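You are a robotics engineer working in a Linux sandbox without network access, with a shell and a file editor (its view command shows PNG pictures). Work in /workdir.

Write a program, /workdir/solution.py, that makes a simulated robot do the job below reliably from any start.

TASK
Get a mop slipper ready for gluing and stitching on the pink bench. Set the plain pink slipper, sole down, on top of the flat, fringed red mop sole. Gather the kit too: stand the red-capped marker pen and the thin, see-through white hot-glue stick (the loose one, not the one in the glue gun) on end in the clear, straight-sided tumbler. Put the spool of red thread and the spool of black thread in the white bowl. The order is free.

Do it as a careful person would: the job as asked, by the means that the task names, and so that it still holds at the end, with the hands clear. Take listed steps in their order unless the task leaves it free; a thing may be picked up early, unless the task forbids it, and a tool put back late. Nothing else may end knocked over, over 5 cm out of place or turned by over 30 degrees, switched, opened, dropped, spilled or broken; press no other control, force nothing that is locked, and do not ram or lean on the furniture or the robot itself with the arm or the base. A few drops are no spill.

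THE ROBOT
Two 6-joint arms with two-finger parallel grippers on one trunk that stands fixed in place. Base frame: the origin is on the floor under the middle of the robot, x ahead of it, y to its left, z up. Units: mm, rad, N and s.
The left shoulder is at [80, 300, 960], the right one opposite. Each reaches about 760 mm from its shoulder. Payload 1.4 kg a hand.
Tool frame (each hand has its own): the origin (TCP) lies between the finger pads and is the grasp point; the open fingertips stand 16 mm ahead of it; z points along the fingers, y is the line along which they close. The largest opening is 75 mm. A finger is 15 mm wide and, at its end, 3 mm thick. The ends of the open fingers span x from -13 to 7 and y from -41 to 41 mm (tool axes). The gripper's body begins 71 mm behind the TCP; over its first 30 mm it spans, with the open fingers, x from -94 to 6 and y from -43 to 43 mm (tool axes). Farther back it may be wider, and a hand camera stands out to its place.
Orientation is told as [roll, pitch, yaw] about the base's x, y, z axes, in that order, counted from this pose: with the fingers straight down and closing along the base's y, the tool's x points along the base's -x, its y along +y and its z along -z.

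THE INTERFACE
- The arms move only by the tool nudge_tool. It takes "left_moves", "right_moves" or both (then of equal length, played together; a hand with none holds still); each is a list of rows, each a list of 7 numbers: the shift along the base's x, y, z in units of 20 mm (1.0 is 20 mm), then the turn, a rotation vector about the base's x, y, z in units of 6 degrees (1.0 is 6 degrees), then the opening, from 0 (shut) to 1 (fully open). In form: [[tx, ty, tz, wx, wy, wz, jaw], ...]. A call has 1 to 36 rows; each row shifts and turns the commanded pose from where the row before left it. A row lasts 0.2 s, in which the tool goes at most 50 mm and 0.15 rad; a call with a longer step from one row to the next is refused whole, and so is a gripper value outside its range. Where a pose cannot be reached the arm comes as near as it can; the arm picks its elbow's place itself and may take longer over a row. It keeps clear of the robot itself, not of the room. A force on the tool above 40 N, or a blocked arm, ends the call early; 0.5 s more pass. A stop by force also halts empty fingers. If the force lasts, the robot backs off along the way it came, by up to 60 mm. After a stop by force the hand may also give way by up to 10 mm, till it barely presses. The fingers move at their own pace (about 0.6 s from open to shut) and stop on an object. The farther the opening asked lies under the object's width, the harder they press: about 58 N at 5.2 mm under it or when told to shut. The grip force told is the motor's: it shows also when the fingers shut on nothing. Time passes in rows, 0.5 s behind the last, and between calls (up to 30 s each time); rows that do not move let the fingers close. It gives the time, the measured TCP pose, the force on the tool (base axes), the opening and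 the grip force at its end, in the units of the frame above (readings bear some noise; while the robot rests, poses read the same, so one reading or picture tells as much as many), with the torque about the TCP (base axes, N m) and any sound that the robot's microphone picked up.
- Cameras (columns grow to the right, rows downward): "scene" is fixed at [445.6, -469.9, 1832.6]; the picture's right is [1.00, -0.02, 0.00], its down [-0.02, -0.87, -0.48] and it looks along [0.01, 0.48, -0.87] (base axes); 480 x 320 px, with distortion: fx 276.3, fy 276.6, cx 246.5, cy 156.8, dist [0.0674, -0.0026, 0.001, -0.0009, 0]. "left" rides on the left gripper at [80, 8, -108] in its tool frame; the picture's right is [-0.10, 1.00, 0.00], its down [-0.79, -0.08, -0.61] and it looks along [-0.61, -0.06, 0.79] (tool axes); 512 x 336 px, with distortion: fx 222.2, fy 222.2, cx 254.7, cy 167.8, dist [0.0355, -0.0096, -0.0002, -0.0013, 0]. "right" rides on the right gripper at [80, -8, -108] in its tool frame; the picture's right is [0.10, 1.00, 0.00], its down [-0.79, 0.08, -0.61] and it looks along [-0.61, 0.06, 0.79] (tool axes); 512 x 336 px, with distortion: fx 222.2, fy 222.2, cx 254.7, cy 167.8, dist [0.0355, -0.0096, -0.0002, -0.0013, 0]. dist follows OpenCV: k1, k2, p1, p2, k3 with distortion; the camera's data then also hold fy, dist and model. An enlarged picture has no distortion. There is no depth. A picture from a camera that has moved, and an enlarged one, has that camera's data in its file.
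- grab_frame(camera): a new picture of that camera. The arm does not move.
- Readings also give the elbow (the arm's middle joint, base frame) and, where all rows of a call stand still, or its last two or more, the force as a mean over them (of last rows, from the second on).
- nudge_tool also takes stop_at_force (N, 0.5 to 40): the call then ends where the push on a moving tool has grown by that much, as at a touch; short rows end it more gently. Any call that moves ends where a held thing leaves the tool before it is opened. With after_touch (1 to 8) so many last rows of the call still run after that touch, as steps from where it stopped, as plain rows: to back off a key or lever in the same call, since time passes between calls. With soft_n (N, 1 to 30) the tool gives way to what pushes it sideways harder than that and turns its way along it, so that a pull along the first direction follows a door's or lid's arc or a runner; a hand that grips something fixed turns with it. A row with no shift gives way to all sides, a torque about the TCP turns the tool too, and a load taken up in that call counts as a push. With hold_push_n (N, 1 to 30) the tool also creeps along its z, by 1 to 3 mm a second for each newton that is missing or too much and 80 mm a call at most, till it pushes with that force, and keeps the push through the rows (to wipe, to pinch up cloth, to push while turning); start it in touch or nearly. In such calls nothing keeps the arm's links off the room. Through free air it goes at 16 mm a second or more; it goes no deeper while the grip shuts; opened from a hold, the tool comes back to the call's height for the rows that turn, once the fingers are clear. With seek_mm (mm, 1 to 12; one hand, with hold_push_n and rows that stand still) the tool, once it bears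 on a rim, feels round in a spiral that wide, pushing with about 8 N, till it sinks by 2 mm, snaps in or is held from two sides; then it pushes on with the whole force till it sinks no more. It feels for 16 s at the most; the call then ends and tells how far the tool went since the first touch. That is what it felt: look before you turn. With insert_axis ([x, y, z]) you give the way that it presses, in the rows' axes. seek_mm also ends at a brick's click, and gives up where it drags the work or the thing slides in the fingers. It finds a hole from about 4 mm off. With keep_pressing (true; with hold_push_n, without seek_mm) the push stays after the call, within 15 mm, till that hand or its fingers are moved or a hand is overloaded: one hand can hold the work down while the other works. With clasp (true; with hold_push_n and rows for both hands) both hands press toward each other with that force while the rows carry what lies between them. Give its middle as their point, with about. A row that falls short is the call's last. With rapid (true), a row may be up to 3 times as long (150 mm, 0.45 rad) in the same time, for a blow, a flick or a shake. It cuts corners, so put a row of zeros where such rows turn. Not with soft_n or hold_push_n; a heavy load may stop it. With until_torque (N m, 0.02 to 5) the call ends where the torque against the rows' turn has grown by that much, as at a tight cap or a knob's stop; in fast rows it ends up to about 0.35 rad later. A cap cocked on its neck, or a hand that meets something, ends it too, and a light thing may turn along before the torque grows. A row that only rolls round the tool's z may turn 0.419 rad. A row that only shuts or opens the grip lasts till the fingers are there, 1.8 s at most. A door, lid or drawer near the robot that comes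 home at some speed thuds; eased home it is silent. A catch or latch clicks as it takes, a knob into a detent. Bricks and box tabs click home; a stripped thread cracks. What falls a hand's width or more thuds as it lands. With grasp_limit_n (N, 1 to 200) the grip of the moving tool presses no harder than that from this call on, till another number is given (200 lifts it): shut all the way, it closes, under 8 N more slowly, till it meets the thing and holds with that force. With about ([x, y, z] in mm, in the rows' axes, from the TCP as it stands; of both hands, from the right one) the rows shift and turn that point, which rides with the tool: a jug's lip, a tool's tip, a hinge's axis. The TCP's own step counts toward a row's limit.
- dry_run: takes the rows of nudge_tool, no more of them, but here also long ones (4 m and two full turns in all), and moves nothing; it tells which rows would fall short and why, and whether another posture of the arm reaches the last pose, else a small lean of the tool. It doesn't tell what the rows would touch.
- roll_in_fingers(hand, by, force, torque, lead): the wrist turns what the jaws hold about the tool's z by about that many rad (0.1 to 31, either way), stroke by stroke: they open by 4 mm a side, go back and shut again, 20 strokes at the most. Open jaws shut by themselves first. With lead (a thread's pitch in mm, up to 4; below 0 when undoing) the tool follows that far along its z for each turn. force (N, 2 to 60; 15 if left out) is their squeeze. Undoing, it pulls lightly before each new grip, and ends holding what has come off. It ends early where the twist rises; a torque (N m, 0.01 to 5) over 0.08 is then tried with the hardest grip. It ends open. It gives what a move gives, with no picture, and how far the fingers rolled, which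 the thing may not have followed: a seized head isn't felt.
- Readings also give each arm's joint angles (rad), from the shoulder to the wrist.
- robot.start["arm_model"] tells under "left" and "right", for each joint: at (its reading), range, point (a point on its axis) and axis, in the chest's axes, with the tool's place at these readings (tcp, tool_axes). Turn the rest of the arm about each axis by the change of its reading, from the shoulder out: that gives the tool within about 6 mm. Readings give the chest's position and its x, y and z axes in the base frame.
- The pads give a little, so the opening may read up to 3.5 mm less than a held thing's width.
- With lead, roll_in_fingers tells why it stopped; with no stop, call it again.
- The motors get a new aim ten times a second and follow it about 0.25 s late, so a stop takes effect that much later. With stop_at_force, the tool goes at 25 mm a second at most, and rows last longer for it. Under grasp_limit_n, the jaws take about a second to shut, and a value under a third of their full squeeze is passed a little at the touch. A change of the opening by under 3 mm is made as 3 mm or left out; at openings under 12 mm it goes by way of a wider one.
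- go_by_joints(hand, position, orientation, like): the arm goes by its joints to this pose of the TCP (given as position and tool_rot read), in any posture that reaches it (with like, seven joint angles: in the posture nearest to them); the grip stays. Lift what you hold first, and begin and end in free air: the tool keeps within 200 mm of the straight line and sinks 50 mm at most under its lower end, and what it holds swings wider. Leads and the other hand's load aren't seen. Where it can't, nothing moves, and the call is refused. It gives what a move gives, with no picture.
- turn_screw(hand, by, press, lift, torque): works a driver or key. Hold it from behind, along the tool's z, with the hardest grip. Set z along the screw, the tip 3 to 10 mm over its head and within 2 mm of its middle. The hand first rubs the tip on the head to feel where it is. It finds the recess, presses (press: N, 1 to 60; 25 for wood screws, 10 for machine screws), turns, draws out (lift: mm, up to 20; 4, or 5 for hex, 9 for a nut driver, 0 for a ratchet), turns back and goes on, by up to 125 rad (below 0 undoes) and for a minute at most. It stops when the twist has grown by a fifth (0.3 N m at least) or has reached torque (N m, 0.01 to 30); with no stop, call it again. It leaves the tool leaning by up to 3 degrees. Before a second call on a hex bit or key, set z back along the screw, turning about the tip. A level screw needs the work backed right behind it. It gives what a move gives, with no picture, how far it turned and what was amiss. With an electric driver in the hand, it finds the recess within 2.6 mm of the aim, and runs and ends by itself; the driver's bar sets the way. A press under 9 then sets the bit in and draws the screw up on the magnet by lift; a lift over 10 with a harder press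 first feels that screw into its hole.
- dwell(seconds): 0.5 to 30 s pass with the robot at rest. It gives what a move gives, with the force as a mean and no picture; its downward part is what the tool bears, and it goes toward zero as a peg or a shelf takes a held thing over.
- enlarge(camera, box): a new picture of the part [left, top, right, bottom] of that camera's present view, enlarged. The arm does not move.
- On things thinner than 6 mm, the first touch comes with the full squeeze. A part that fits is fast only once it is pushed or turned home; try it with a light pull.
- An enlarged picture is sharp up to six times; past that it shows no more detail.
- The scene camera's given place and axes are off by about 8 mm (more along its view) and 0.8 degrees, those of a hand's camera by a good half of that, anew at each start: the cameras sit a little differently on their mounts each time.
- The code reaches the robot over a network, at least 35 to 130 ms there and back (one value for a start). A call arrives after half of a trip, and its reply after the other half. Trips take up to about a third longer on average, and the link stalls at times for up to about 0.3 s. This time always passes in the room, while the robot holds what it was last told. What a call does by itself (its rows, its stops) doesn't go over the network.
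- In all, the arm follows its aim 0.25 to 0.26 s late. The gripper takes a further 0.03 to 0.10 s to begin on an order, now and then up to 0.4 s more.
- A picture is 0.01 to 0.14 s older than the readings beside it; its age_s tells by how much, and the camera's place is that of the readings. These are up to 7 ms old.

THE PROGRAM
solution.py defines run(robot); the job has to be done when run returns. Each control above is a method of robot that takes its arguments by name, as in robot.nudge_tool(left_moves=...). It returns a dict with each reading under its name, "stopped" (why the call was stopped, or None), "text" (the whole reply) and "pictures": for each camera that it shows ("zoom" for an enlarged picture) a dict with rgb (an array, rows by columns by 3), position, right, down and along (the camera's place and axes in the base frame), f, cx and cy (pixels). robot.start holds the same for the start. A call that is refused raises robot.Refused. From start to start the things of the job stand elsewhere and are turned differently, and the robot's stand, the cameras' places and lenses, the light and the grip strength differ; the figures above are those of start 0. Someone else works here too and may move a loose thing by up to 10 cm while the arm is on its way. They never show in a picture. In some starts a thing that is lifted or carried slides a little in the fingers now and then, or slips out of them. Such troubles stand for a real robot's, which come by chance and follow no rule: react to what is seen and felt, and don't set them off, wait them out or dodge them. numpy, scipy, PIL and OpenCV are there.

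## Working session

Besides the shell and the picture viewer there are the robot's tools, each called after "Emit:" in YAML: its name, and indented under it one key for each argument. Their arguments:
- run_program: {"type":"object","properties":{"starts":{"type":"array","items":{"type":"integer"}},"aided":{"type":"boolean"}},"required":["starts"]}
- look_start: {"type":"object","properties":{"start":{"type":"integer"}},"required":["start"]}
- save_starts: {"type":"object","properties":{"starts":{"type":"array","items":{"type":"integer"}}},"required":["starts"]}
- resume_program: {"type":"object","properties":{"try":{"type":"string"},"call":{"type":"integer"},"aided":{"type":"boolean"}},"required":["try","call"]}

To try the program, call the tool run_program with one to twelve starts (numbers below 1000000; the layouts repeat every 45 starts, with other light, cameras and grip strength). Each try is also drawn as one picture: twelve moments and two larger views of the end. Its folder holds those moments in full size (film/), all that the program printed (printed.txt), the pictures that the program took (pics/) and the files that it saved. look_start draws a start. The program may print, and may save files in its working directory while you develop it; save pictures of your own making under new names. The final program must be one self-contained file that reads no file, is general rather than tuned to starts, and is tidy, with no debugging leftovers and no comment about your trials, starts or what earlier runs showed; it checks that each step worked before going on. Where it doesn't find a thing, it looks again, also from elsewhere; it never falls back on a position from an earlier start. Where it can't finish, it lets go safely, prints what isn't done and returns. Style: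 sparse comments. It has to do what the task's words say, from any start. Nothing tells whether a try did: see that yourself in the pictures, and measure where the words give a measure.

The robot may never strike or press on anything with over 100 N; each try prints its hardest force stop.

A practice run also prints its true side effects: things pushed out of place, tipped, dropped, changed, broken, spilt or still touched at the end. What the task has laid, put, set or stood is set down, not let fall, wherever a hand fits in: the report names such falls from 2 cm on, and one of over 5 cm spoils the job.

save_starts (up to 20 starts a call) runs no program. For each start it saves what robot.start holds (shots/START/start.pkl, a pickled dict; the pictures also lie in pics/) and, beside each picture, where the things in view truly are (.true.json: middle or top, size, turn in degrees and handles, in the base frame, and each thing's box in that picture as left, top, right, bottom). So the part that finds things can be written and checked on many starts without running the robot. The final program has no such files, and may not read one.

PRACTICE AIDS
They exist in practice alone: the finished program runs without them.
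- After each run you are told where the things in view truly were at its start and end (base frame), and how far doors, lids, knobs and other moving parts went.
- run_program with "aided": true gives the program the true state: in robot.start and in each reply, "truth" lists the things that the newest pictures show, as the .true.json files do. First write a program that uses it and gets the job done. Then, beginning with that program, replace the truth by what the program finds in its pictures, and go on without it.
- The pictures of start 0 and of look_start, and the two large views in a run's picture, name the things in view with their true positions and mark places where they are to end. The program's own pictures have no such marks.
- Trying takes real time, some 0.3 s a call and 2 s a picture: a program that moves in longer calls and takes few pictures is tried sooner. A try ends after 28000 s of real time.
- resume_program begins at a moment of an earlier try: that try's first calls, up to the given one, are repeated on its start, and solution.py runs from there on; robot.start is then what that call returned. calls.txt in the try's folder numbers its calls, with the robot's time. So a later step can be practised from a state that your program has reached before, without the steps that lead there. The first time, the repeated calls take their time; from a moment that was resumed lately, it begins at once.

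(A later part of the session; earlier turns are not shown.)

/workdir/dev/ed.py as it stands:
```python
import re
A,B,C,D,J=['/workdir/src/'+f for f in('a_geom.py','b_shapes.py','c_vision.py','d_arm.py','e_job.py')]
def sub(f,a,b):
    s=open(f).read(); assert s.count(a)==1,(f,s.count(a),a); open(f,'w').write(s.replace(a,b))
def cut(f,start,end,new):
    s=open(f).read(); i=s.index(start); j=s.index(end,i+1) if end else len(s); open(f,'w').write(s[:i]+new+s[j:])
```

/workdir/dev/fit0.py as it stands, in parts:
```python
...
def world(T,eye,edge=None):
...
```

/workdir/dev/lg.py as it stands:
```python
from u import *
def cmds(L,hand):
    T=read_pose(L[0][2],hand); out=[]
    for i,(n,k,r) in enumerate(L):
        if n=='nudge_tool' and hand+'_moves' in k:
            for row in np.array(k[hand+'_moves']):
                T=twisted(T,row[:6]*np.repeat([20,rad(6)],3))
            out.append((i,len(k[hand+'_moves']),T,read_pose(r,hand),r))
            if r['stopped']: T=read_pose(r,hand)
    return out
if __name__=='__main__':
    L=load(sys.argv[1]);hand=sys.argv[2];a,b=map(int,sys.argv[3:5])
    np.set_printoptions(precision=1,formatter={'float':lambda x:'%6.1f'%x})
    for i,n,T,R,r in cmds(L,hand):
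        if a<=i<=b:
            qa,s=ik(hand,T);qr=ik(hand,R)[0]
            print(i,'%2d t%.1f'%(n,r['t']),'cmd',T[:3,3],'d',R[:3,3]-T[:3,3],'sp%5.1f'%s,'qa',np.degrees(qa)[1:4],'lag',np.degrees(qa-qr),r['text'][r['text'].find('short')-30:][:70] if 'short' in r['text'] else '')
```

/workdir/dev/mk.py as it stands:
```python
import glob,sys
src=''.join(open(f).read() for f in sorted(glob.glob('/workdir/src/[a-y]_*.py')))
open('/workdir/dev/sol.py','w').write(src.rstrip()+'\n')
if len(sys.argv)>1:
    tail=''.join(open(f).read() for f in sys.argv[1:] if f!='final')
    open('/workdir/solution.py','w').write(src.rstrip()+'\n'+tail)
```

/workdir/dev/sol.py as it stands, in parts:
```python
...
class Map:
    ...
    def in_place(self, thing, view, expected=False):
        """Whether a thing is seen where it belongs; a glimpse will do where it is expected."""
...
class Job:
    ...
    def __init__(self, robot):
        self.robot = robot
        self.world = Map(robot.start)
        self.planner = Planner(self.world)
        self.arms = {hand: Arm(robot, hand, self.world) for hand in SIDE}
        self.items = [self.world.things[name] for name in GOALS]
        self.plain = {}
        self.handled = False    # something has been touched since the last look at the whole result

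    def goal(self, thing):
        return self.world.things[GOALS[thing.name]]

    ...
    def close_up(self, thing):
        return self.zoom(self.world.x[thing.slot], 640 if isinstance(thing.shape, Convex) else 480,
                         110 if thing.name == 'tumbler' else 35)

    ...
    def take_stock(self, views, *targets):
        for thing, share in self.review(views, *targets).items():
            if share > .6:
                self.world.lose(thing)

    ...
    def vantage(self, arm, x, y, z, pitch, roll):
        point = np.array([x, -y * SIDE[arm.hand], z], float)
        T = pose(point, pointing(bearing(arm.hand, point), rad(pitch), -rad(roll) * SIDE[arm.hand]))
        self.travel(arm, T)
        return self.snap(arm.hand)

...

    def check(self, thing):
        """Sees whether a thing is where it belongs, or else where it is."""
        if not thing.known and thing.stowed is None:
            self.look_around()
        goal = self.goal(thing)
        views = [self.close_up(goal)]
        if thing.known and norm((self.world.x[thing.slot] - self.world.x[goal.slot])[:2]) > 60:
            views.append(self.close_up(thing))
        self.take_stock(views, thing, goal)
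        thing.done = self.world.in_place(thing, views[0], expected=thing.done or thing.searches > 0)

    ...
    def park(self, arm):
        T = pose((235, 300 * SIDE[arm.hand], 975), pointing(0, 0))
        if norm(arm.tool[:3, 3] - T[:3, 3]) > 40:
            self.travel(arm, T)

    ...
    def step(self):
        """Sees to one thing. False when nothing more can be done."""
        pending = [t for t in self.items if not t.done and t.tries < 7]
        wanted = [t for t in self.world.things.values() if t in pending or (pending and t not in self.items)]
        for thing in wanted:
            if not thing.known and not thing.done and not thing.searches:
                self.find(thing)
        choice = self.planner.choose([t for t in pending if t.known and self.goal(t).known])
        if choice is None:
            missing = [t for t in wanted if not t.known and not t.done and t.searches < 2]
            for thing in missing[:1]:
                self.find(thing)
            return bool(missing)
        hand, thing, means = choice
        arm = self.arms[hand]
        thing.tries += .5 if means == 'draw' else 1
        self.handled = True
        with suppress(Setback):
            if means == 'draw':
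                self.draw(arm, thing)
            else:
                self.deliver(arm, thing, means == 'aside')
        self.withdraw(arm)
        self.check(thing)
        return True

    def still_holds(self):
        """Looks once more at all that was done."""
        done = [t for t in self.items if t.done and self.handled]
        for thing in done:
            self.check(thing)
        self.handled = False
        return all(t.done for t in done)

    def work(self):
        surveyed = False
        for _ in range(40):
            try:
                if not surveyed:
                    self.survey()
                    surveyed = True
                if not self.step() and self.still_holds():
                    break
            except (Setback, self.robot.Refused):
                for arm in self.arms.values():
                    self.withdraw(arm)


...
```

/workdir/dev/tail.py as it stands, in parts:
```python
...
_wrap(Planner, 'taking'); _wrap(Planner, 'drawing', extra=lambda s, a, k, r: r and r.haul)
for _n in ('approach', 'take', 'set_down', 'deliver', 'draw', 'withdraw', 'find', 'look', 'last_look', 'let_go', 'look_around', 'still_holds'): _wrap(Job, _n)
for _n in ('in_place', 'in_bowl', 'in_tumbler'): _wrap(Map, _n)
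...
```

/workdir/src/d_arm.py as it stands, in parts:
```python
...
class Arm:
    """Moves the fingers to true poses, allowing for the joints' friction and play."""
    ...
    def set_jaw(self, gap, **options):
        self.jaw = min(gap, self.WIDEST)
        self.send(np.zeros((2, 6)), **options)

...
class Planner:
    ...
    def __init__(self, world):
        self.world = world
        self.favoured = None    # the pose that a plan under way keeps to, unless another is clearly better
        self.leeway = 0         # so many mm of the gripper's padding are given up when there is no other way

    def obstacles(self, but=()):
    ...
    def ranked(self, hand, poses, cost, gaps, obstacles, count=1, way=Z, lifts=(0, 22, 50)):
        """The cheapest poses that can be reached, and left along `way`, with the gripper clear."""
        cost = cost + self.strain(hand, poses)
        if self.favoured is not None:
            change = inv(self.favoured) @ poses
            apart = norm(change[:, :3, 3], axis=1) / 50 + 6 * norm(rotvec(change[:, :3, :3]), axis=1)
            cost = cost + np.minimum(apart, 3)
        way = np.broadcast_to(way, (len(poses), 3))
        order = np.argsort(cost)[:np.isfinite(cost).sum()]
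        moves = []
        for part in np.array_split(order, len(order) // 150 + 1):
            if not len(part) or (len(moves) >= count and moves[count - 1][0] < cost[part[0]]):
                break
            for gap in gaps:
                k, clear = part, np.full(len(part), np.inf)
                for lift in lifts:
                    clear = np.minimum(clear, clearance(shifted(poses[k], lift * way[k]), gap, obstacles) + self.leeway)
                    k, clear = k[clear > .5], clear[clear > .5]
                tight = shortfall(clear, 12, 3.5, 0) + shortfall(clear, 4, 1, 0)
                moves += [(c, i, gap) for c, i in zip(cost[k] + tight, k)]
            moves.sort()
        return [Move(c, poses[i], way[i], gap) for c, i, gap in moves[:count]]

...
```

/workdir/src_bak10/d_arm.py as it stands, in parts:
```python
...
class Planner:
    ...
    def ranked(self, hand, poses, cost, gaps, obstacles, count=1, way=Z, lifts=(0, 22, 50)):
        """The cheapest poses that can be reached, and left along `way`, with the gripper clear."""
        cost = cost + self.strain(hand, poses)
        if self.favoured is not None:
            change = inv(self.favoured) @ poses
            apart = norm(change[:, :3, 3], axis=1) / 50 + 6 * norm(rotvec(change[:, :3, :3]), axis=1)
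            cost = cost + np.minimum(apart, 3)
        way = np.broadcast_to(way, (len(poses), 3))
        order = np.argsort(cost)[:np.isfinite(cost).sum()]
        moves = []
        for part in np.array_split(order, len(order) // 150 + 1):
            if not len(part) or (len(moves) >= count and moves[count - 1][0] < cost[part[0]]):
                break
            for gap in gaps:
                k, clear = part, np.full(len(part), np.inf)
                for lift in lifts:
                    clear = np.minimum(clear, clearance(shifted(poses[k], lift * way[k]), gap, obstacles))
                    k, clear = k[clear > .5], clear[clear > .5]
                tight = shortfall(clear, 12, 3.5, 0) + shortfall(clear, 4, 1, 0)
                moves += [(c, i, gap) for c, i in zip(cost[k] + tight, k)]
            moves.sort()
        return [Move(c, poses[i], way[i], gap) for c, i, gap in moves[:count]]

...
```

```bash
cd /workdir/dev; python3 - <<'E'
from ed import *
sub(D,"""        self.leeway = 0         # so many mm of the gripper's padding are given up when there is no other way
""","")
sub(D,"obstacles) + self.leeway)","obstacles))")
sub(J,"""        self.handled = False    # something has been touched since the last look at the whole result
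""","""        self.inspected = False  # nothing has been handled since the last look at the whole result
""")
sub(J,"        self.handled = True\n","        self.inspected = False\n")
cut(J,"    def still_holds(self):","    def work(self):",'''    def settled(self):
        """Looks once more at what was done and at what is left. False if that may give more to do."""
        if self.inspected:
            return True
        for thing in self.items:
            if thing.done:
                self.check(thing)
            elif thing.known:
                self.study(thing)
        self.inspected = True
        return all(t.done for t in self.items)

''')
sub(J,"self.still_holds()","self.settled()")
sub(J,'''    def check(self, thing):
''','''    def study(self, thing):
        """Sees from several sides how a thing lies."""
        arm = self.arms['left' if self.world.x[thing.slot][1] > 0 else 'right']
        arm.set_jaw(Arm.WIDEST)
        views = [self.close_up(thing)] + [self.vantage(arm, *v) for v in self.VANTAGES[1:]]
        self.park(arm)
        self.take_stock(views, thing, self.goal(thing))
        thing.done = self.world.in_place(thing, views[0])

    def check(self, thing):
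''')
E
sed -i "s/'still_holds')/'settled', 'study')/" tail.py; python3 mk.py tail.py; sed -n '/def go(/,/^# ---/p' ../src/d_arm.py
```

```text
    def go(self, T, pace=14, within=0, touching=False):
        """Goes straight to a pose, and corrects until `within` so many mm; in free air, height matters less."""
        lowest = T[2, 3] - 6 * touching
        for _ in range(1 if not within else 3 if touching else 4):
            self.follow(self.line(self.tool, T, pace), touching)
            # Down at a thing, a little too low is better than a correction that overshoots.
            T = shifted(T, (np.clip(self.tool[2, 3], lowest, T[2, 3]) - T[2, 3]) * Z)
            if norm((self.tool[:3, 3] - T[:3, 3]) * [1, 1, .7 if touching else .35]) < within:
                break

    def set_jaw(self, gap, **options):
        self.jaw = min(gap, self.WIDEST)
        self.send(np.zeros((2, 6)), **options)

    def shut(self):
        """Grips, and waits for the fingers to come to rest on what gives way."""
        # An arm that is aimed higher than it stands may creep up meanwhile.
        if fk(self.hand, self.aim)[2, 3] > fk(self.hand, self.reading)[2, 3] + 2:
            self.follow([self.reading], touching=True, leading=False)
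        self.opening = self.jaw
        for _ in range(5):
            before = self.gap
            self.set_jaw(0, grasp_limit_n=30)
            if before - self.gap < 1.5 and self.gap < self.opening - 5:
                break


# ---------------------------------------------------------------- planning
```

Emit:
run_program:
  starts: [6354,6349,6350,6382,6386,6348,6377,6373,6361,6399,6363,6384]
  aided: true

```text
start 6354: the program ran to its end; ended at 355 s after 212 calls; force stops 0; side effects: none; picture: runs/050_start6354/film.png
truly, at the start (base frame, mm): thread spool middle [756.0, -96.0, 821.0], turned 135.0 degrees; white bowl middle [710.0, 33.0, 831.0], turned -159.0 degrees; thread spool middle [534.0, -147.0, 821.0], turned -25.0 degrees; glue stick middle [538.0, -43.0, 803.0], turned -68.0 degrees; tumbler middle [774.0, -225.0, 855.0], turned 124.0 degrees; marker pen middle [553.0, -372.0, 809.0], turned 63.0 degrees; right-foot plain slipper middle [733.0, 231.0, 834.0], turned 178.0 degrees; mop sole middle [742.0, 443.0, 808.0], turned -162.0 degrees; craft drawer middle [720.0, 300.0, 673.0], slid to 0.0 (shut 0.0, open 340.0); mending drawer middle [720.0, -233.0, 673.0], slid to 0.0 (shut 0.0, open 340.0)
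truly, at the end (base frame, mm): thread spool middle [702.0, 13.0, 828.0], turned 154.0 degrees; white bowl middle [710.0, 33.0, 831.0], turned -159.0 degrees; thread spool middle [728.0, 24.0, 828.0], turned -2.0 degrees; glue stick middle [760.0, -235.0, 857.0], turned -176.0 degrees; tumbler middle [774.0, -225.0, 855.0], turned 124.0 degrees; marker pen middle [776.0, -215.0, 876.0], turned -14.0 degrees; right-foot plain slipper middle [739.0, 442.0, 850.0], turned -163.0 degrees; mop sole middle [742.0, 443.0, 808.0], turned -162.0 degrees
truly, parts that move: craft drawer slides from 0 (shut) to 340 (open) mm: 0 at the start, 0 to 0 on the way, 0 at the end; mending drawer slides from 0 (shut) to 340 (open) mm: 0 at the start, 0 to 0 on the way, 0 at the end; glue gun trigger slides from 0 (shut) to 14 (open) mm: -0 at the start, -0 to -0 on the way, -0 at the end; glue gun switch slides from 0 (shut) to 12 (open) mm: 0 at the start, 0 to 0 on the way, 0 at the end; loaded glue stick slides from 0 (shut) to 80 (open) mm: 0 at the start, 0 to 0 on the way, 0 at the end

start 6349: the program ran to its end; ended at 434 s after 221 calls; force stops 0; side effects: none; picture: runs/050_start6349/film.png
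truly, at the start (base frame, mm): thread spool middle [767.0, -121.0, 821.0], turned 149.0 degrees; white bowl middle [630.0, 0.0, 831.0], turned 166.0 degrees; thread spool middle [560.0, -135.0, 821.0], turned -133.0 degrees; glue stick middle [504.0, -206.0, 803.0], turned 180.0 degrees; tumbler middle [638.0, -196.0, 855.0], turned 169.0 degrees; marker pen middle [645.0, -320.0, 809.0], turned 0.0 degrees; right-foot plain slipper middle [600.0, 161.0, 834.0], turned 0.0 degrees; mop sole middle [637.0, 417.0, 808.0], turned -170.0 degrees; mending drawer middle [670.0, -283.0, 673.0], slid to 0.0 (shut 0.0, open 340.0); craft drawer middle [670.0, 250.0, 673.0], slid to 0.0 (shut 0.0, open 340.0)
truly, at the end (base frame, mm): thread spool middle [619.0, -21.0, 828.0], turned -173.0 degrees; white bowl middle [630.0, 0.0, 831.0], turned 166.0 degrees; thread spool middle [652.0, -3.0, 828.0], turned -123.0 degrees; tumbler middle [638.0, -196.0, 855.0], turned 169.0 degrees; marker pen middle [628.0, -184.0, 876.0], turned -21.0 degrees; right-foot plain slipper middle [633.0, 418.0, 850.0], turned 9.0 degrees; mop sole middle [637.0, 417.0, 808.0], turned -170.0 degrees
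truly, parts that move: mending drawer slides from 0 (shut) to 340 (open) mm: 0 at the start, 0 to 0 on the way, 0 at the end; craft drawer slides from 0 (shut) to 340 (open) mm: 0 at the start, 0 to 0 on the way, 0 at the end; glue gun trigger slides from 0 (shut) to 14 (open) mm: -0 at the start, -0 to -0 on the way, -0 at the end; loaded glue stick slides from 0 (shut) to 80 (open) mm: 0 at the start, 0 to 0 on the way, 0 at the end; glue gun switch slides from 0 (shut) to 12 (open) mm: 0 at the start, 0 to 0 on the way, 0 at the end

start 6350: the program ran to its end; ended at 305 s after 174 calls; force stops 0; side effects: none; picture: runs/050_start6350/film.png
truly, at the start (base frame, mm): thread spool middle [754.0, -139.0, 821.0], turned 37.0 degrees; white bowl middle [597.0, -22.0, 831.0], turned 89.0 degrees; thread spool middle [635.0, -253.0, 821.0], turned 178.0 degrees; glue stick middle [490.0, -116.0, 803.0], turned 1.0 degrees; tumbler middle [732.0, -218.0, 855.0], turned -83.0 degrees; marker pen middle [502.0, -349.0, 809.0], turned 5.0 degrees; right-foot plain slipper middle [557.0, 144.0, 834.0], turned -1.0 degrees; mop sole middle [752.0, 342.0, 808.0], turned -170.0 degrees; mending drawer middle [670.0, -283.0, 673.0], slid to 0.0 (shut 0.0, open 340.0); craft drawer middle [670.0, 250.0, 673.0], slid to 0.0 (shut 0.0, open 340.0)
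truly, at the end (base frame, mm): thread spool middle [575.0, -20.0, 828.0], turned 45.0 degrees; white bowl middle [597.0, -22.0, 831.0], turned 89.0 degrees; thread spool middle [613.0, -14.0, 828.0], turned -160.0 degrees; tumbler middle [732.0, -218.0, 855.0], turned -83.0 degrees; marker pen middle [730.0, -228.0, 877.0], turned -2.0 degrees; right-foot plain slipper middle [749.0, 347.0, 850.0], turned 11.0 degrees; mop sole middle [752.0, 342.0, 808.0], turned -170.0 degrees
truly, parts that move: mending drawer slides from 0 (shut) to 340 (open) mm: 0 at the start, 0 to 0 on the way, 0 at the end; craft drawer slides from 0 (shut) to 340 (open) mm: 0 at the start, 0 to 0 on the way, 0 at the end; glue gun trigger slides from 0 (shut) to 14 (open) mm: -0 at the start, -0 to -0 on the way, -0 at the end; loaded glue stick slides from 0 (shut) to 80 (open) mm: 0 at the start, 0 to 0 on the way, 0 at the end

start 6382: the program ran to its end; ended at 338 s after 196 calls; force stops 1, the hardest at 40 N; side effects: none; picture: runs/050_start6382/film.png
truly, at the start (base frame, mm): thread spool middle [734.0, -131.0, 821.0], turned 59.0 degrees; white bowl middle [610.0, 0.0, 831.0], turned 95.0 degrees; thread spool middle [595.0, -183.0, 821.0], turned -94.0 degrees; glue stick middle [509.0, -162.0, 803.0], turned 112.0 degrees; tumbler middle [628.0, -374.0, 855.0], turned -82.0 degrees; marker pen middle [506.0, -355.0, 809.0], turned -87.0 degrees; right-foot plain slipper middle [600.0, 161.0, 834.0], turned 0.0 degrees; mop sole middle [646.0, 384.0, 808.0], turned 156.0 degrees; mending drawer middle [670.0, -283.0, 673.0], slid to 0.0 (shut 0.0, open 340.0); craft drawer middle [670.0, 250.0, 673.0], slid to 0.0 (shut 0.0, open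 340.0)
truly, at the end (base frame, mm): thread spool middle [630.0, -3.0, 828.0], turned 93.0 degrees; white bowl middle [610.0, 0.0, 831.0], turned 95.0 degrees; thread spool middle [599.0, -6.0, 828.0], turned -77.0 degrees; tumbler middle [628.0, -374.0, 855.0], turned -82.0 degrees; marker pen middle [627.0, -382.0, 877.0], turned -2.0 degrees; right-foot plain slipper middle [647.0, 390.0, 850.0], turned -24.0 degrees; mop sole middle [646.0, 383.0, 808.0], turned 156.0 degrees
truly, parts that move: mending drawer slides from 0 (shut) to 340 (open) mm: 0 at the start, 0 to 0 on the way, 0 at the end; craft drawer slides from 0 (shut) to 340 (open) mm: 0 at the start, 0 to 0 on the way, 0 at the end; glue gun trigger slides from 0 (shut) to 14 (open) mm: -0 at the start, -0 to -0 on the way, -0 at the end; glue gun switch slides from 0 (shut) to 12 (open) mm: 0 at the start, 0 to 0 on the way, 0 at the end; loaded glue stick slides from 0 (shut) to 80 (open) mm: 0 at the start, 0 to 0 on the way, 0 at the end

start 6386: the program ran to its end; ended at 370 s after 202 calls; force stops 0; side effects: none; picture: runs/050_start6386/film.png
truly, at the start (base frame, mm): thread spool middle [707.0, -217.0, 821.0], turned -164.0 degrees; white bowl middle [598.0, -18.0, 831.0], turned -21.0 degrees; thread spool middle [511.0, -237.0, 821.0], turned -44.0 degrees; glue stick middle [463.0, -215.0, 803.0], turned -80.0 degrees; tumbler middle [600.0, -207.0, 855.0], turned 22.0 degrees; marker pen middle [502.0, -357.0, 809.0], turned 86.0 degrees; right-foot plain slipper middle [582.0, 149.0, 834.0], turned 1.0 degrees; mop sole middle [630.0, 391.0, 808.0], turned 0.0 degrees; mending drawer middle [670.0, -283.0, 673.0], slid to 0.0 (shut 0.0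, open 340.0); craft drawer middle [670.0, 250.0, 673.0], slid to 0.0 (shut 0.0, open 340.0)
truly, at the end (base frame, mm): thread spool middle [586.0, -36.0, 828.0], turned -169.0 degrees; white bowl middle [598.0, -18.0, 831.0], turned -21.0 degrees; thread spool middle [617.0, -9.0, 828.0], turned -25.0 degrees; tumbler middle [600.0, -207.0, 855.0], turned 22.0 degrees; marker pen middle [596.0, -211.0, 877.0], turned -37.0 degrees; right-foot plain slipper middle [636.0, 391.0, 850.0], turned 0.0 degrees; mop sole middle [631.0, 390.0, 808.0], turned 0.0 degrees
truly, parts that move: mending drawer slides from 0 (shut) to 340 (open) mm: 0 at the start, 0 to 0 on the way, 0 at the end; craft drawer slides from 0 (shut) to 340 (open) mm: 0 at the start, 0 to 0 on the way, 0 at the end; glue gun trigger slides from 0 (shut) to 14 (open) mm: -0 at the start, -0 to -0 on the way, -0 at the end; loaded glue stick slides from 0 (shut) to 80 (open) mm: 0 at the start, 0 to 0 on the way, 0 at the end

start 6348: the program ran to its end; ended at 359 s after 213 calls; force stops 0; side effects: none; picture: runs/050_start6348/film.png
truly, at the start (base frame, mm): thread spool middle [672.0, -73.0, 821.0], turned -13.0 degrees; white bowl middle [518.0, 38.0, 831.0], turned 170.0 degrees; thread spool middle [521.0, -202.0, 821.0], turned 106.0 degrees; glue stick middle [603.0, -177.0, 803.0], turned 108.0 degrees; tumbler middle [686.0, -191.0, 855.0], turned -34.0 degrees; marker pen middle [529.0, -299.0, 809.0], turned -28.0 degrees; right-foot plain slipper middle [577.0, 202.0, 834.0], turned -178.0 degrees; mop sole middle [617.0, 423.0, 808.0], turned 31.0 degrees; craft drawer middle [670.0, 300.0, 673.0], slid to 0.0 (shut 0.0, open 340.0);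 mending drawer middle [670.0, -233.0, 673.0], slid to 0.0 (shut 0.0, open 340.0)
truly, at the end (base frame, mm): thread spool middle [531.0, 48.0, 828.0], turned 5.0 degrees; white bowl middle [518.0, 38.0, 831.0], turned 170.0 degrees; thread spool middle [504.0, 28.0, 828.0], turned 130.0 degrees; tumbler middle [686.0, -191.0, 855.0], turned -34.0 degrees; marker pen middle [702.0, -192.0, 876.0], turned -32.0 degrees; right-foot plain slipper middle [613.0, 419.0, 850.0], turned -149.0 degrees; mop sole middle [617.0, 423.0, 808.0], turned 31.0 degrees
truly, parts that move: craft drawer slides from 0 (shut) to 340 (open) mm: 0 at the start, 0 to 0 on the way, 0 at the end; mending drawer slides from 0 (shut) to 340 (open) mm: 0 at the start, 0 to 0 on the way, 0 at the end; glue gun trigger slides from 0 (shut) to 14 (open) mm: -0 at the start, -0 to -0 on the way, -0 at the end

start 6377: the program ran to its end; ended at 345 s after 187 calls; force stops 0; side effects: none; picture: runs/050_start6377/film.png
truly, at the start (base frame, mm): thread spool middle [769.0, -244.0, 821.0], turned -14.0 degrees; white bowl middle [540.0, -70.0, 831.0], turned 0.0 degrees; thread spool middle [668.0, -265.0, 821.0], turned 88.0 degrees; glue stick middle [478.0, -275.0, 803.0], turned 121.0 degrees; tumbler middle [587.0, -407.0, 855.0], turned 33.0 degrees; marker pen middle [574.0, -256.0, 809.0], turned 49.0 degrees; right-foot plain slipper middle [569.0, 72.0, 834.0], turned 1.0 degrees; mop sole middle [710.0, 257.0, 808.0], turned 178.0 degrees; mending drawer middle [670.0, -333.0, 673.0], slid to 0.0 (shut 0.0, open 340.0); craft drawer middle [670.0, 200.0, 673.0], slid to 0.0 (shut 0.0, open 340.0)
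truly, at the end (base frame, mm): thread spool middle [546.0, -55.0, 828.0], turned -14.0 degrees; white bowl middle [540.0, -70.0, 831.0], turned 0.0 degrees; thread spool middle [527.0, -78.0, 828.0], turned 107.0 degrees; tumbler middle [587.0, -407.0, 855.0], turned 33.0 degrees; marker pen middle [572.0, -402.0, 876.0], turned 7.0 degrees; right-foot plain slipper middle [707.0, 258.0, 850.0], turned 0.0 degrees; mop sole middle [711.0, 256.0, 808.0], turned 178.0 degrees
truly, parts that move: mending drawer slides from 0 (shut) to 340 (open) mm: 0 at the start, 0 to 0 on the way, 0 at the end; craft drawer slides from 0 (shut) to 340 (open) mm: 0 at the start, 0 to 0 on the way, 0 at the end; glue gun trigger slides from 0 (shut) to 14 (open) mm: -0 at the start, -0 to -0 on the way, -0 at the end; glue gun switch slides from 0 (shut) to 12 (open) mm: 0 at the start, 0 to 0 on the way, 0 at the end; loaded glue stick slides from 0 (shut) to 80 (open) mm: 0 at the start, 0 to 0 on the way, 0 at the end

start 6373: the program ran to its end; ended at 337 s after 203 calls; force stops 0; side effects: none; picture: runs/050_start6373/film.png
truly, at the start (base frame, mm): thread spool middle [681.0, -111.0, 821.0], turned 2.0 degrees; white bowl middle [569.0, 15.0, 831.0], turned 2.0 degrees; thread spool middle [707.0, -54.0, 821.0], turned 31.0 degrees; glue stick middle [548.0, -139.0, 803.0], turned -89.0 degrees; tumbler middle [654.0, -222.0, 855.0], turned -81.0 degrees; marker pen middle [572.0, -350.0, 809.0], turned -101.0 degrees; right-foot plain slipper middle [650.0, 161.0, 834.0], turned 0.0 degrees; mop sole middle [731.0, 422.0, 808.0], turned -1.0 degrees; mending drawer middle [720.0, -283.0, 673.0], slid to 0.0 (shut 0.0, open 340.0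); craft drawer middle [720.0, 250.0, 673.0], slid to 0.0 (shut 0.0, open 340.0)
truly, at the end (base frame, mm): thread spool middle [585.0, 20.0, 828.0], turned 27.0 degrees; white bowl middle [569.0, 15.0, 831.0], turned 2.0 degrees; thread spool middle [555.0, 20.0, 828.0], turned -19.0 degrees; glue stick middle [665.0, -215.0, 856.0], turned 60.0 degrees; tumbler middle [654.0, -222.0, 855.0], turned -81.0 degrees; marker pen middle [645.0, -219.0, 877.0], turned 36.0 degrees; right-foot plain slipper middle [725.0, 416.0, 850.0], turned -4.0 degrees; mop sole middle [731.0, 422.0, 808.0], turned -1.0 degrees
truly, parts that move: mending drawer slides from 0 (shut) to 340 (open) mm: 0 at the start, 0 to 0 on the way, 0 at the end; craft drawer slides from 0 (shut) to 340 (open) mm: 0 at the start, 0 to 0 on the way, 0 at the end; glue gun trigger slides from 0 (shut) to 14 (open) mm: -0 at the start, -0 to -0 on the way, -0 at the end; glue gun switch slides from 0 (shut) to 12 (open) mm: 0 at the start, 0 to 0 on the way, 0 at the end

start 6361: the program ran to its end; ended at 357 s after 197 calls; force stops 0; side effects: none; picture: runs/050_start6361/film.png
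truly, at the start (base frame, mm): thread spool middle [713.0, -162.0, 821.0], turned -32.0 degrees; white bowl middle [535.0, 50.0, 831.0], turned 74.0 degrees; thread spool middle [675.0, -52.0, 821.0], turned -13.0 degrees; glue stick middle [480.0, -151.0, 803.0], turned 72.0 degrees; tumbler middle [633.0, -165.0, 855.0], turned 89.0 degrees; marker pen middle [594.0, -356.0, 809.0], turned -165.0 degrees; right-foot plain slipper middle [600.0, 211.0, 834.0], turned 0.0 degrees; mop sole middle [537.0, 448.0, 808.0], turned -89.0 degrees; craft drawer middle [670.0, 300.0, 673.0], slid to 0.0 (shut 0.0, open 340.0); mending drawer middle [670.0, -233.0, 673.0], slid to 0.0 (shut 0.0, open 340.0)
truly, at the end (base frame, mm): thread spool middle [522.0, 32.0, 830.0], turned -32.0 degrees; white bowl middle [535.0, 50.0, 831.0], turned 74.0 degrees; thread spool middle [549.0, 60.0, 828.0], turned 11.0 degrees; tumbler middle [633.0, -165.0, 855.0], turned 89.0 degrees; marker pen middle [620.0, -153.0, 876.0], turned 163.0 degrees; right-foot plain slipper middle [539.0, 444.0, 850.0], turned 90.0 degrees; mop sole middle [537.0, 448.0, 808.0], turned -89.0 degrees
truly, parts that move: craft drawer slides from 0 (shut) to 340 (open) mm: 0 at the start, 0 to 0 on the way, 0 at the end; mending drawer slides from 0 (shut) to 340 (open) mm: 0 at the start, 0 to 0 on the way, 0 at the end; glue gun trigger slides from 0 (shut) to 14 (open) mm: -0 at the start, -0 to -0 on the way, -0 at the end; glue gun switch slides from 0 (shut) to 12 (open) mm: 0 at the start, 0 to 0 on the way, 0 at the end

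start 6399: the program ran to its end; ended at 340 s after 190 calls; force stops 0; side effects: none; picture: runs/050_start6399/film.png
truly, at the start (base frame, mm): thread spool middle [756.0, -96.0, 821.0], turned 135.0 degrees; white bowl middle [710.0, 33.0, 831.0], turned -159.0 degrees; thread spool middle [534.0, -147.0, 821.0], turned -25.0 degrees; glue stick middle [538.0, -43.0, 803.0], turned -68.0 degrees; tumbler middle [774.0, -225.0, 855.0], turned 124.0 degrees; marker pen middle [553.0, -372.0, 809.0], turned 63.0 degrees; right-foot plain slipper middle [733.0, 231.0, 834.0], turned 178.0 degrees; mop sole middle [742.0, 443.0, 808.0], turned -162.0 degrees; craft drawer middle [720.0, 300.0, 673.0], slid to 0.0 (shut 0.0, open 340.0); mending drawer middle [720.0, -233.0, 673.0], slid to 0.0 (shut 0.0, open 340.0)
truly, at the end (base frame, mm): thread spool middle [697.0, 38.0, 821.0], turned 157.0 degrees; white bowl middle [710.0, 33.0, 831.0], turned -159.0 degrees; thread spool middle [731.0, 23.0, 828.0], turned -3.0 degrees; glue stick middle [787.0, -236.0, 857.0], turned -15.0 degrees; tumbler middle [774.0, -225.0, 855.0], turned 124.0 degrees; marker pen middle [775.0, -211.0, 877.0], turned -59.0 degrees; right-foot plain slipper middle [737.0, 439.0, 850.0], turned -162.0 degrees; mop sole middle [742.0, 443.0, 808.0], turned -162.0 degrees
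truly, parts that move: craft drawer slides from 0 (shut) to 340 (open) mm: 0 at the start, 0 to 0 on the way, 0 at the end; mending drawer slides from 0 (shut) to 340 (open) mm: 0 at the start, 0 to 0 on the way, 0 at the end; shoe care drawer slides from 0 (shut) to 340 (open) mm: 0 at the start, 0 to 0 on the way, 0 at the end; glue gun trigger slides from 0 (shut) to 14 (open) mm: -0 at the start, -0 to -0 on the way, -0 at the end; loaded glue stick slides from 0 (shut) to 80 (open) mm: 0 at the start, 0 to 0 on the way, 0 at the end; glue gun switch slides from 0 (shut) to 12 (open) mm: 0 at the start, 0 to 0 on the way, 0 at the end

start 6363: the program ran to its end; ended at 339 s after 182 calls; force stops 0; side effects: none; picture: runs/050_start6363/film.png
truly, at the start (base frame, mm): thread spool middle [780.0, 11.0, 821.0], turned 148.0 degrees; white bowl middle [590.0, 30.0, 831.0], turned 0.0 degrees; thread spool middle [636.0, -86.0, 821.0], turned 143.0 degrees; glue stick middle [535.0, -114.0, 803.0], turned -46.0 degrees; tumbler middle [777.0, -182.0, 855.0], turned -163.0 degrees; marker pen middle [527.0, -275.0, 809.0], turned 68.0 degrees; right-foot plain slipper middle [650.0, 211.0, 834.0], turned 0.0 degrees; mop sole middle [701.0, 420.0, 808.0], turned 20.0 degrees; craft drawer middle [720.0, 300.0, 673.0], slid to 0.0 (shut 0.0, open 340.0); mending drawer middle [720.0, -233.0, 673.0], slid to 0.0 (shut 0.0, open 340.0)
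truly, at the end (base frame, mm): thread spool middle [783.0, 11.0, 821.0], turned 157.0 degrees; white bowl middle [590.0, 30.0, 831.0], turned 0.0 degrees; thread spool middle [583.0, 24.0, 821.0], turned 128.0 degrees; glue stick middle [782.0, -172.0, 856.0], turned -86.0 degrees; tumbler middle [777.0, -182.0, 855.0], turned -163.0 degrees; marker pen middle [769.0, -186.0, 877.0], turned 19.0 degrees; right-foot plain slipper middle [696.0, 412.0, 850.0], turned 20.0 degrees; mop sole middle [701.0, 420.0, 808.0], turned 20.0 degrees
truly, parts that move: craft drawer slides from 0 (shut) to 340 (open) mm: 0 at the start, 0 to 0 on the way, 0 at the end; mending drawer slides from 0 (shut) to 340 (open) mm: 0 at the start, 0 to 0 on the way, 0 at the end; glue gun trigger slides from 0 (shut) to 14 (open) mm: -0 at the start, -0 to -0 on the way, -0 at the end
Not done: the red spool is not in its place (bowl).

start 6384: the program ran to its end; ended at 432 s after 229 calls; force stops 0; side effects: none; picture: runs/050_start6384/film.png
truly, at the start (base frame, mm): thread spool middle [764.0, -13.0, 821.0], turned -22.0 degrees; white bowl middle [521.0, 82.0, 831.0], turned 87.0 degrees; thread spool middle [542.0, -188.0, 821.0], turned 112.0 degrees; glue stick middle [466.0, -164.0, 803.0], turned 77.0 degrees; tumbler middle [674.0, -95.0, 855.0], turned -120.0 degrees; marker pen middle [523.0, -300.0, 809.0], turned 57.0 degrees; right-foot plain slipper middle [600.0, 261.0, 834.0], turned 0.0 degrees; mop sole middle [583.0, 486.0, 808.0], turned 2.0 degrees; craft drawer middle [670.0, 350.0, 673.0], slid to 0.0 (shut 0.0, open 340.0); mending drawer middle [670.0, -183.0, 673.0], slid to 0.0 (shut 0.0, open 340.0)
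truly, at the end (base frame, mm): thread spool middle [511.0, 62.0, 830.0], turned 88.0 degrees; white bowl middle [521.0, 82.0, 831.0], turned 87.0 degrees; thread spool middle [526.0, 98.0, 828.0], turned 139.0 degrees; tumbler middle [674.0, -95.0, 855.0], turned -120.0 degrees; marker pen middle [675.0, -98.0, 876.0], turned 56.0 degrees; right-foot plain slipper middle [580.0, 482.0, 850.0], turned 3.0 degrees; mop sole middle [583.0, 486.0, 808.0], turned 2.0 degrees
truly, parts that move: craft drawer slides from 0 (shut) to 340 (open) mm: 0 at the start, 0 to 0 on the way, 0 at the end; mending drawer slides from 0 (shut) to 340 (open) mm: 0 at the start, 0 to 0 on the way, 0 at the end; glue gun trigger slides from 0 (shut) to 14 (open) mm: -0 at the start, -0 to -0 on the way, -0 at the end; loaded glue stick slides from 0 (shut) to 80 (open) mm: 0 at the start, 0 to 0 on the way, 0 at the end; glue gun switch slides from 0 (shut) to 12 (open) mm: 0 at the start, 0 to 0 on the way, 0 at the end
```

```bash
cd /workdir/dev; python3 mk.py final; python3 s.py 050; python3 dr.py 050
```

```text
050_start6348  OK  | sl  6/-180/0 sp 16/ 0 sp 17/ 0 ma 16/78/7 gl? | t356 cpu 78   
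050_start6349  OK  | sl  4/ 179/0 sp 24/ 0 sp 22/ 0 ma 16/105/8 gl? | t432 cpu 112  ['no way to reach the red spool', 'no way to reach the red spool'] 
050_start6350  OK  | sl  6/-179/0 sp 22/ 0 sp 18/ 0 ma 10/90/9 gl? | t302 cpu 72   
050_start6354  OK  | sl  3/  -1/0 sp 22/ 0 sp 20/ 0 ma 10/90/9 gl 17/105/8 | t352 cpu 81   
050_start6361  OK  | sl  4/ 179/0 sp 22/10 sp 17/ 0 ma 18/101/8 gl? | t354 cpu 91   
050_start6363  BAD spool | sl  9/   0/0 sp 194/ 0 sp  9/90 ma  9/90/9 gl 11/99/7 | t337 cpu 92   Not done: the red spool is not in its place (bowl).
050_start6373  OK  | sl  8/  -3/0 sp 17/ 0 sp 15/ 0 ma  9/90/9 gl 13/82/8 | t334 cpu 98   
050_start6377  OK  | sl  4/-178/0 sp 16/ 0 sp 15/ 0 ma 16/100/7 gl? | t341 cpu 82   
050_start6382  OK  | sl  7/-180/0 sp 20/ 0 sp 13/ 0 ma  8/89/9 gl? | t334 cpu 77  ['stopped in row 4 (left hand): the force '] 
050_start6384  OK  | sl  5/   1/0 sp 22/170 sp 17/ 0 ma  3/90/9 gl? | t430 cpu 105   
050_start6386  OK  | sl  5/   0/0 sp 22/ 0 sp 21/ 0 ma  6/90/9 gl? | t367 cpu 106  ['the marker is not where it was'] 
050_start6399  OK  | sl  6/   0/0 sp 14/90 sp 23/ 0 ma 14/90/9 gl 17/74/8 | t337 cpu 65   
050_start6349 layout 4 
  155 draw right c31.6 pitch63 dist 729 [767.0, -121.0, 821.0] tilt 0 -> (array([0., 0., 0.]), 0) 
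  182 draw right c31.8 pitch63 dist 729 [767.0, -121.0, 821.0] tilt 0 -> (array([0., 0., 0.]), 0) 
  196 take right c23.9 pitch60 dist 729 [767.0, -121.0, 821.0] tilt 0 -> None 
050_start6361 layout 16 
   74 take right c4.1 pitch48 dist 663 [675.0, -52.0, 821.0] tilt 0 -> (array([  38., -110.,    0.]), 0) 
  129 draw right c15.9 pitch69 dist 667 [713.0, -162.0, 821.0] tilt 0 -> (array([-25., -61.,   0.]), 0) 
  143 take right c9.1 pitch54 dist 633 [688.0, -223.0, 821.0] tilt 0 -> None 
050_start6363 layout 18 Not done: the red spool is not in its place (bowl).
   78 take right c3.8 pitch42 dist 601 [643.0, -153.0, 821.0] tilt 0 -> None 
  161 draw right c59.9 pitch72 dist 784 [780.0, 11.0, 821.0] tilt 0 -> (array([3., 0., 0.]), 0) 
050_start6384 layout 39 
  159 draw left c26.2 pitch69 dist 770 [764.0, -13.0, 821.0] tilt 0 -> (array([-9.,  7., -7.]), 90) 
  177 draw left c32.7 pitch66 dist 759 [755.0, -6.0, 814.0] tilt 90 -> (array([-31.,  20.,   7.]), 180) 
  197 take left c11.8 pitch60 dist 723 [724.0, 14.0, 821.0] tilt 180 -> None 
```

```bash
cd /workdir/dev; grep -v "fuse" ../runs/050_start6349/notes.txt | awk '$1>=140 && $1<=160' | cut -c1-150; python3 lg.py 050_start6349 right 148 157; grep -v fuse ../runs/050_start6382/notes.txt | grep -B7 -A8 STOPPED | cut -c1-220
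```

```text
140 set_jaw [30.60] ->  gap 30.8 at [ 623.1 -185.2  939.3]
141 go [[ 623.1 -185.2 1004.3],12] ->  err [2.2 1.2 3.4] F [-0.1, -1.0, -1.4] gap 30.8 n=None 
141 let_go [right,30.60,tumbler] ->  
141 set_down [right,marker,False] ->  
141 deliver [right,marker,False] ->  
143 travel [right,[ 235. -300.  975.]] ->  err [-2.3 -0.   3.9] gap 30.8 
143 withdraw [right] ->  
144 search [tumbler,25] -> [0.67,S,[ 638.1 -194.8  800. ]] 
144 in_tumbler [marker,scene] -> [0.55,[ 621.3 -188.7  865.8]] 
144 in_place [marker,scene] -> True 
144 taking [right,red spool,False] ->  
144 taking [left,red spool,False] ->  
144 taking [right,red spool,True] ->  
144 taking [left,red spool,True] ->  
144 drawing [right,red spool] -> Move(c29.0 p[ 754.1 -122.2  847.3] pitch63 gap0) [-48.1  13.5   0. ]
144 drawing [left,red spool] ->  None
144 choose  -> [right,red spool,draw] 
144 drawing [right,red spool] -> Move(c29.0 p[ 754.1 -122.2  847.3] pitch63 gap0) [-48.1  13.5   0. ]
145 set_jaw [0] ->  gap 0.0 at [ 232.2 -299.4  978.4]
146 travel [right,[ 754.1 -122.2  897.3]] ->  err [ 1.8 -2.3  4.7] gap 0.0 
148 search [red spool,25] -> [0.87,S,[ 766.9 -119.9  800. ]] 
148 look [right,red spool] ->  
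148 drawing [right,red spool] -> Move(c31.6 p[ 753.8 -122.7  847.3] pitch63 gap0) [-48.1  13.5   0. ]
151 go [[ 753.8 -122.7  897.3]] ->  err [ 0.  -0.  -1.7] F [-4.2, -1.5, -0.8] gap 0.0 n=2 
151 approach [right,red spool,f,50] -> Move(c31.6 p[ 753.8 -122.7  847.3] pitch63 gap0) 
153 go [[ 753.8 -122.7  865.3]] ->  err [-0.3 -0.6 -1.9] F [4.7, 0.6, -0.2] gap 0.0 n=2 
155 search [red spool,25] -> [0.70,S,[ 766.7 -120.3  800. ]] 
155 look [right,red spool] ->  
155 last_look [right,red spool,Move(c31.6 p[ 753.8 -122.7  847.3] pitch63 gap0)] -> [ 753.8 -122.8  847.3] 
157 go [[ 708.1 -113.6  881.9],12] ->  err [2.  1.3 4.2] F [-7.1, -3.0, -1.7] gap 0.0 n=None 
157 draw [right,red spool] ->  
158 set_jaw [14] ->  gap 14.0 at [ 710.  -112.1  886.4]
159 travel [right,[ 235. -300.  975.]] ->  err [ 3.2 -0.8  5.8] gap 14.0 
159 withdraw [right] ->  
148  2 t287.7 cmd [ 752.4 -120.1  915.7] d [  -0.7    0.2   -7.3] sp 16.4 qa [  66.6   29.0   16.2] lag [   0.0   -0.6    0.1   -0.3    0.2   -0.1] 
149  2 t288.6 cmd [ 753.6 -120.9  923.5] d [  -0.5   -0.2  -13.4] sp 16.9 qa [  65.9   29.4   15.3] lag [   0.1   -1.2    0.3   -0.3    0.3   -0.1] 
150  2 t289.6 cmd [ 753.9 -121.8  929.8] d [  -0.7    0.1  -15.2] sp 17.1 qa [  65.3   29.6   15.3] lag [   0.1   -1.2   -0.3    0.3    0.4    0.2] 
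151  5 t291.1 cmd [ 763.6 -128.6  887.7] d [   0.0    0.8    5.2] sp  2.4 qa [  77.3   11.1   27.0] lag [  -0.1    1.4   -2.2    1.6   -0.3    0.3] 
152  2 t292.1 cmd [ 759.9 -121.6  887.9] d [   0.4   -2.6   -3.7] sp  3.8 qa [  75.8   13.9   25.8] lag [   0.1   -0.4    0.2    0.1   -0.3    0.2] 
155 26 t298.2 cmd [ 704.9 -106.3  864.2] d [  -0.3   -2.4  -11.6] sp 52.5 qa [  59.3   52.1    4.6] lag [   0.2   -1.2    0.5   -0.4    0.3    0.7] 
156  7 t300.1 cmd [ 707.5 -105.3  918.7] d [  -1.0   -2.1  -16.3] sp 42.9 qa [  55.4   47.1   13.2] lag [   0.1   -1.3   -0.3    0.3    0.1    0.2] 
157  2 t301.5 cmd [ 707.5 -105.3  918.7] d [  -1.0   -1.9  -15.8] sp 42.9 qa [  55.4   47.1   13.2] lag [   0.1   -1.2   -0.4    0.3    0.0    0.3] 
 40 look [left,slipper] ->  
 40 last_look [left,slipper,Move(c5.5 p[582.6 161.2 850.3] pitch32 gap75)] -> [582.6 161.3 850.3] 
 43 go [[582.6 161.3 890.6]] ->  err [ 0.6 -0.1  1.5] F [1.4, -1.0, -1.0] gap 74.9 n=1.2 
 46 go [[582.6 161.3 850.3],7] ->  err [ 2.4 -1.   2.3] F [-5.0, 2.6, 2.7] gap 74.9 n=2 
 47 set_jaw [0] ->  gap 37.0 at [585.6 160.  853.3]
 48 set_jaw [0] ->  gap 36.3 at [585.4 159.4 853.3]
 48 take [left,slipper,False] ->  
 49 STOPPED stopped in row 4 (left hand): the force on the tool passed its limit at 40 N (the readings are from after the stop); the commanded pose is now the measured one
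 49 SETBACK in go stopped in row 4 (left hand): the force on the tool passed its limit at 40 N (the readings are from after the stop); the commanded pose is now the measured one
 50 go [[585.4 159.4 898.3],10] ->  err [ -2.7   0.6 -10.9] F [0.8, -0.2, -3.3] gap 35.3 n=None TRUE [597.0, 172.0, 867.0] foot 832 tilt 0 yaw -4 d=[ 0.7 12.1 -7.7]
 51 travel [left,[631.9 390.1 955.3]] ->  err [-2.  -1.7 -2.5] gap 34.0 TRUE [649.0, 395.0, 935.0] foot 882 tilt 10 yaw -26 d=[ 5.5 11.9 -6.4]
 53 search [mop sole,25] -> [0.69,S,[646.3 384.6 800. ]] 
 53 look [left,mop sole] ->  
 57 go [[632.2 390.2 955.3]] ->  err [-2.7  0.9  0.4] F [10.1, 2.4, 0.1] gap 34.0 n=2 TRUE [649.0, 399.0, 937.0] foot 884 tilt 10 yaw -26 d=[ 5.9 13.1 -7.3]
 57 approach [left,mop sole,f,80] -> Move(c2.1 p[632.2 390.2 875.3] pitch32 gap75) 
 61 go [[632.2 390.2 887.3],12] ->  err [0.6 1.4 3.1] F [-3.0, -1.3, -2.1] gap 34.0 n=1.5 TRUE [651.0, 398.0, 871.0] foot 829 tilt 6 yaw -26 d=[ 5.6 11.8 -7. ]
```

```bash
cd /workdir; ls; wc -l src/*.py solution.py; grep -n "def " src/e_job.py
```

```text
dev
pics
runs
shots
solution.py
solution_027.py.bak
solution_030.py.bak
solution_034.py.bak
solution_040.py.bak
solution_048.py.bak
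src
src_bak1
src_bak10
src_bak2
src_bak3
src_bak4
src_bak5
src_bak6
src_bak7
src_bak8
src_bak9
start0
   153 src/a_geom.py
   185 src/b_shapes.py
   519 src/c_vision.py
   448 src/d_arm.py
   390 src/e_job.py
  1695 solution.py
  3390 total
10:    def __init__(self, robot):
19:    def goal(self, thing):
24:    def view(self, camera, reply):
49:    def snap(self, camera):
52:    def zoom(self, point, width, height=35):
61:    def close_up(self, thing):
65:    def overview(self):
68:    def locate(self, thing, views):
77:    def review(self, views, *targets):
99:    def take_stock(self, views, *targets):
104:    def look_around(self):
111:    def vantage(self, arm, x, y, z, pitch, roll):
117:    def survey(self):
141:    def find(self, thing):
157:    def study(self, thing):
166:    def check(self, thing):
179:    def travel(self, arm, T):
182:    def park(self, arm):
187:    def rise(self, arm, height, pace=12):
190:    def look(self, arm, target):
205:    def last_look(self, arm, target, move):
214:    def approach(self, arm, target, plan, height):
234:    def take(self, arm, thing, aside):
255:    def set_down(self, arm, thing, aside):
256:        def plan():
278:    def let_go(self, arm, gap, goal=None):
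289:    def deliver(self, arm, thing, aside):
306:    def draw(self, arm, thing):
317:    def withdraw(self, arm):
333:    def step(self):
359:    def settled(self):
371:    def work(self):
385:def run(robot):
```

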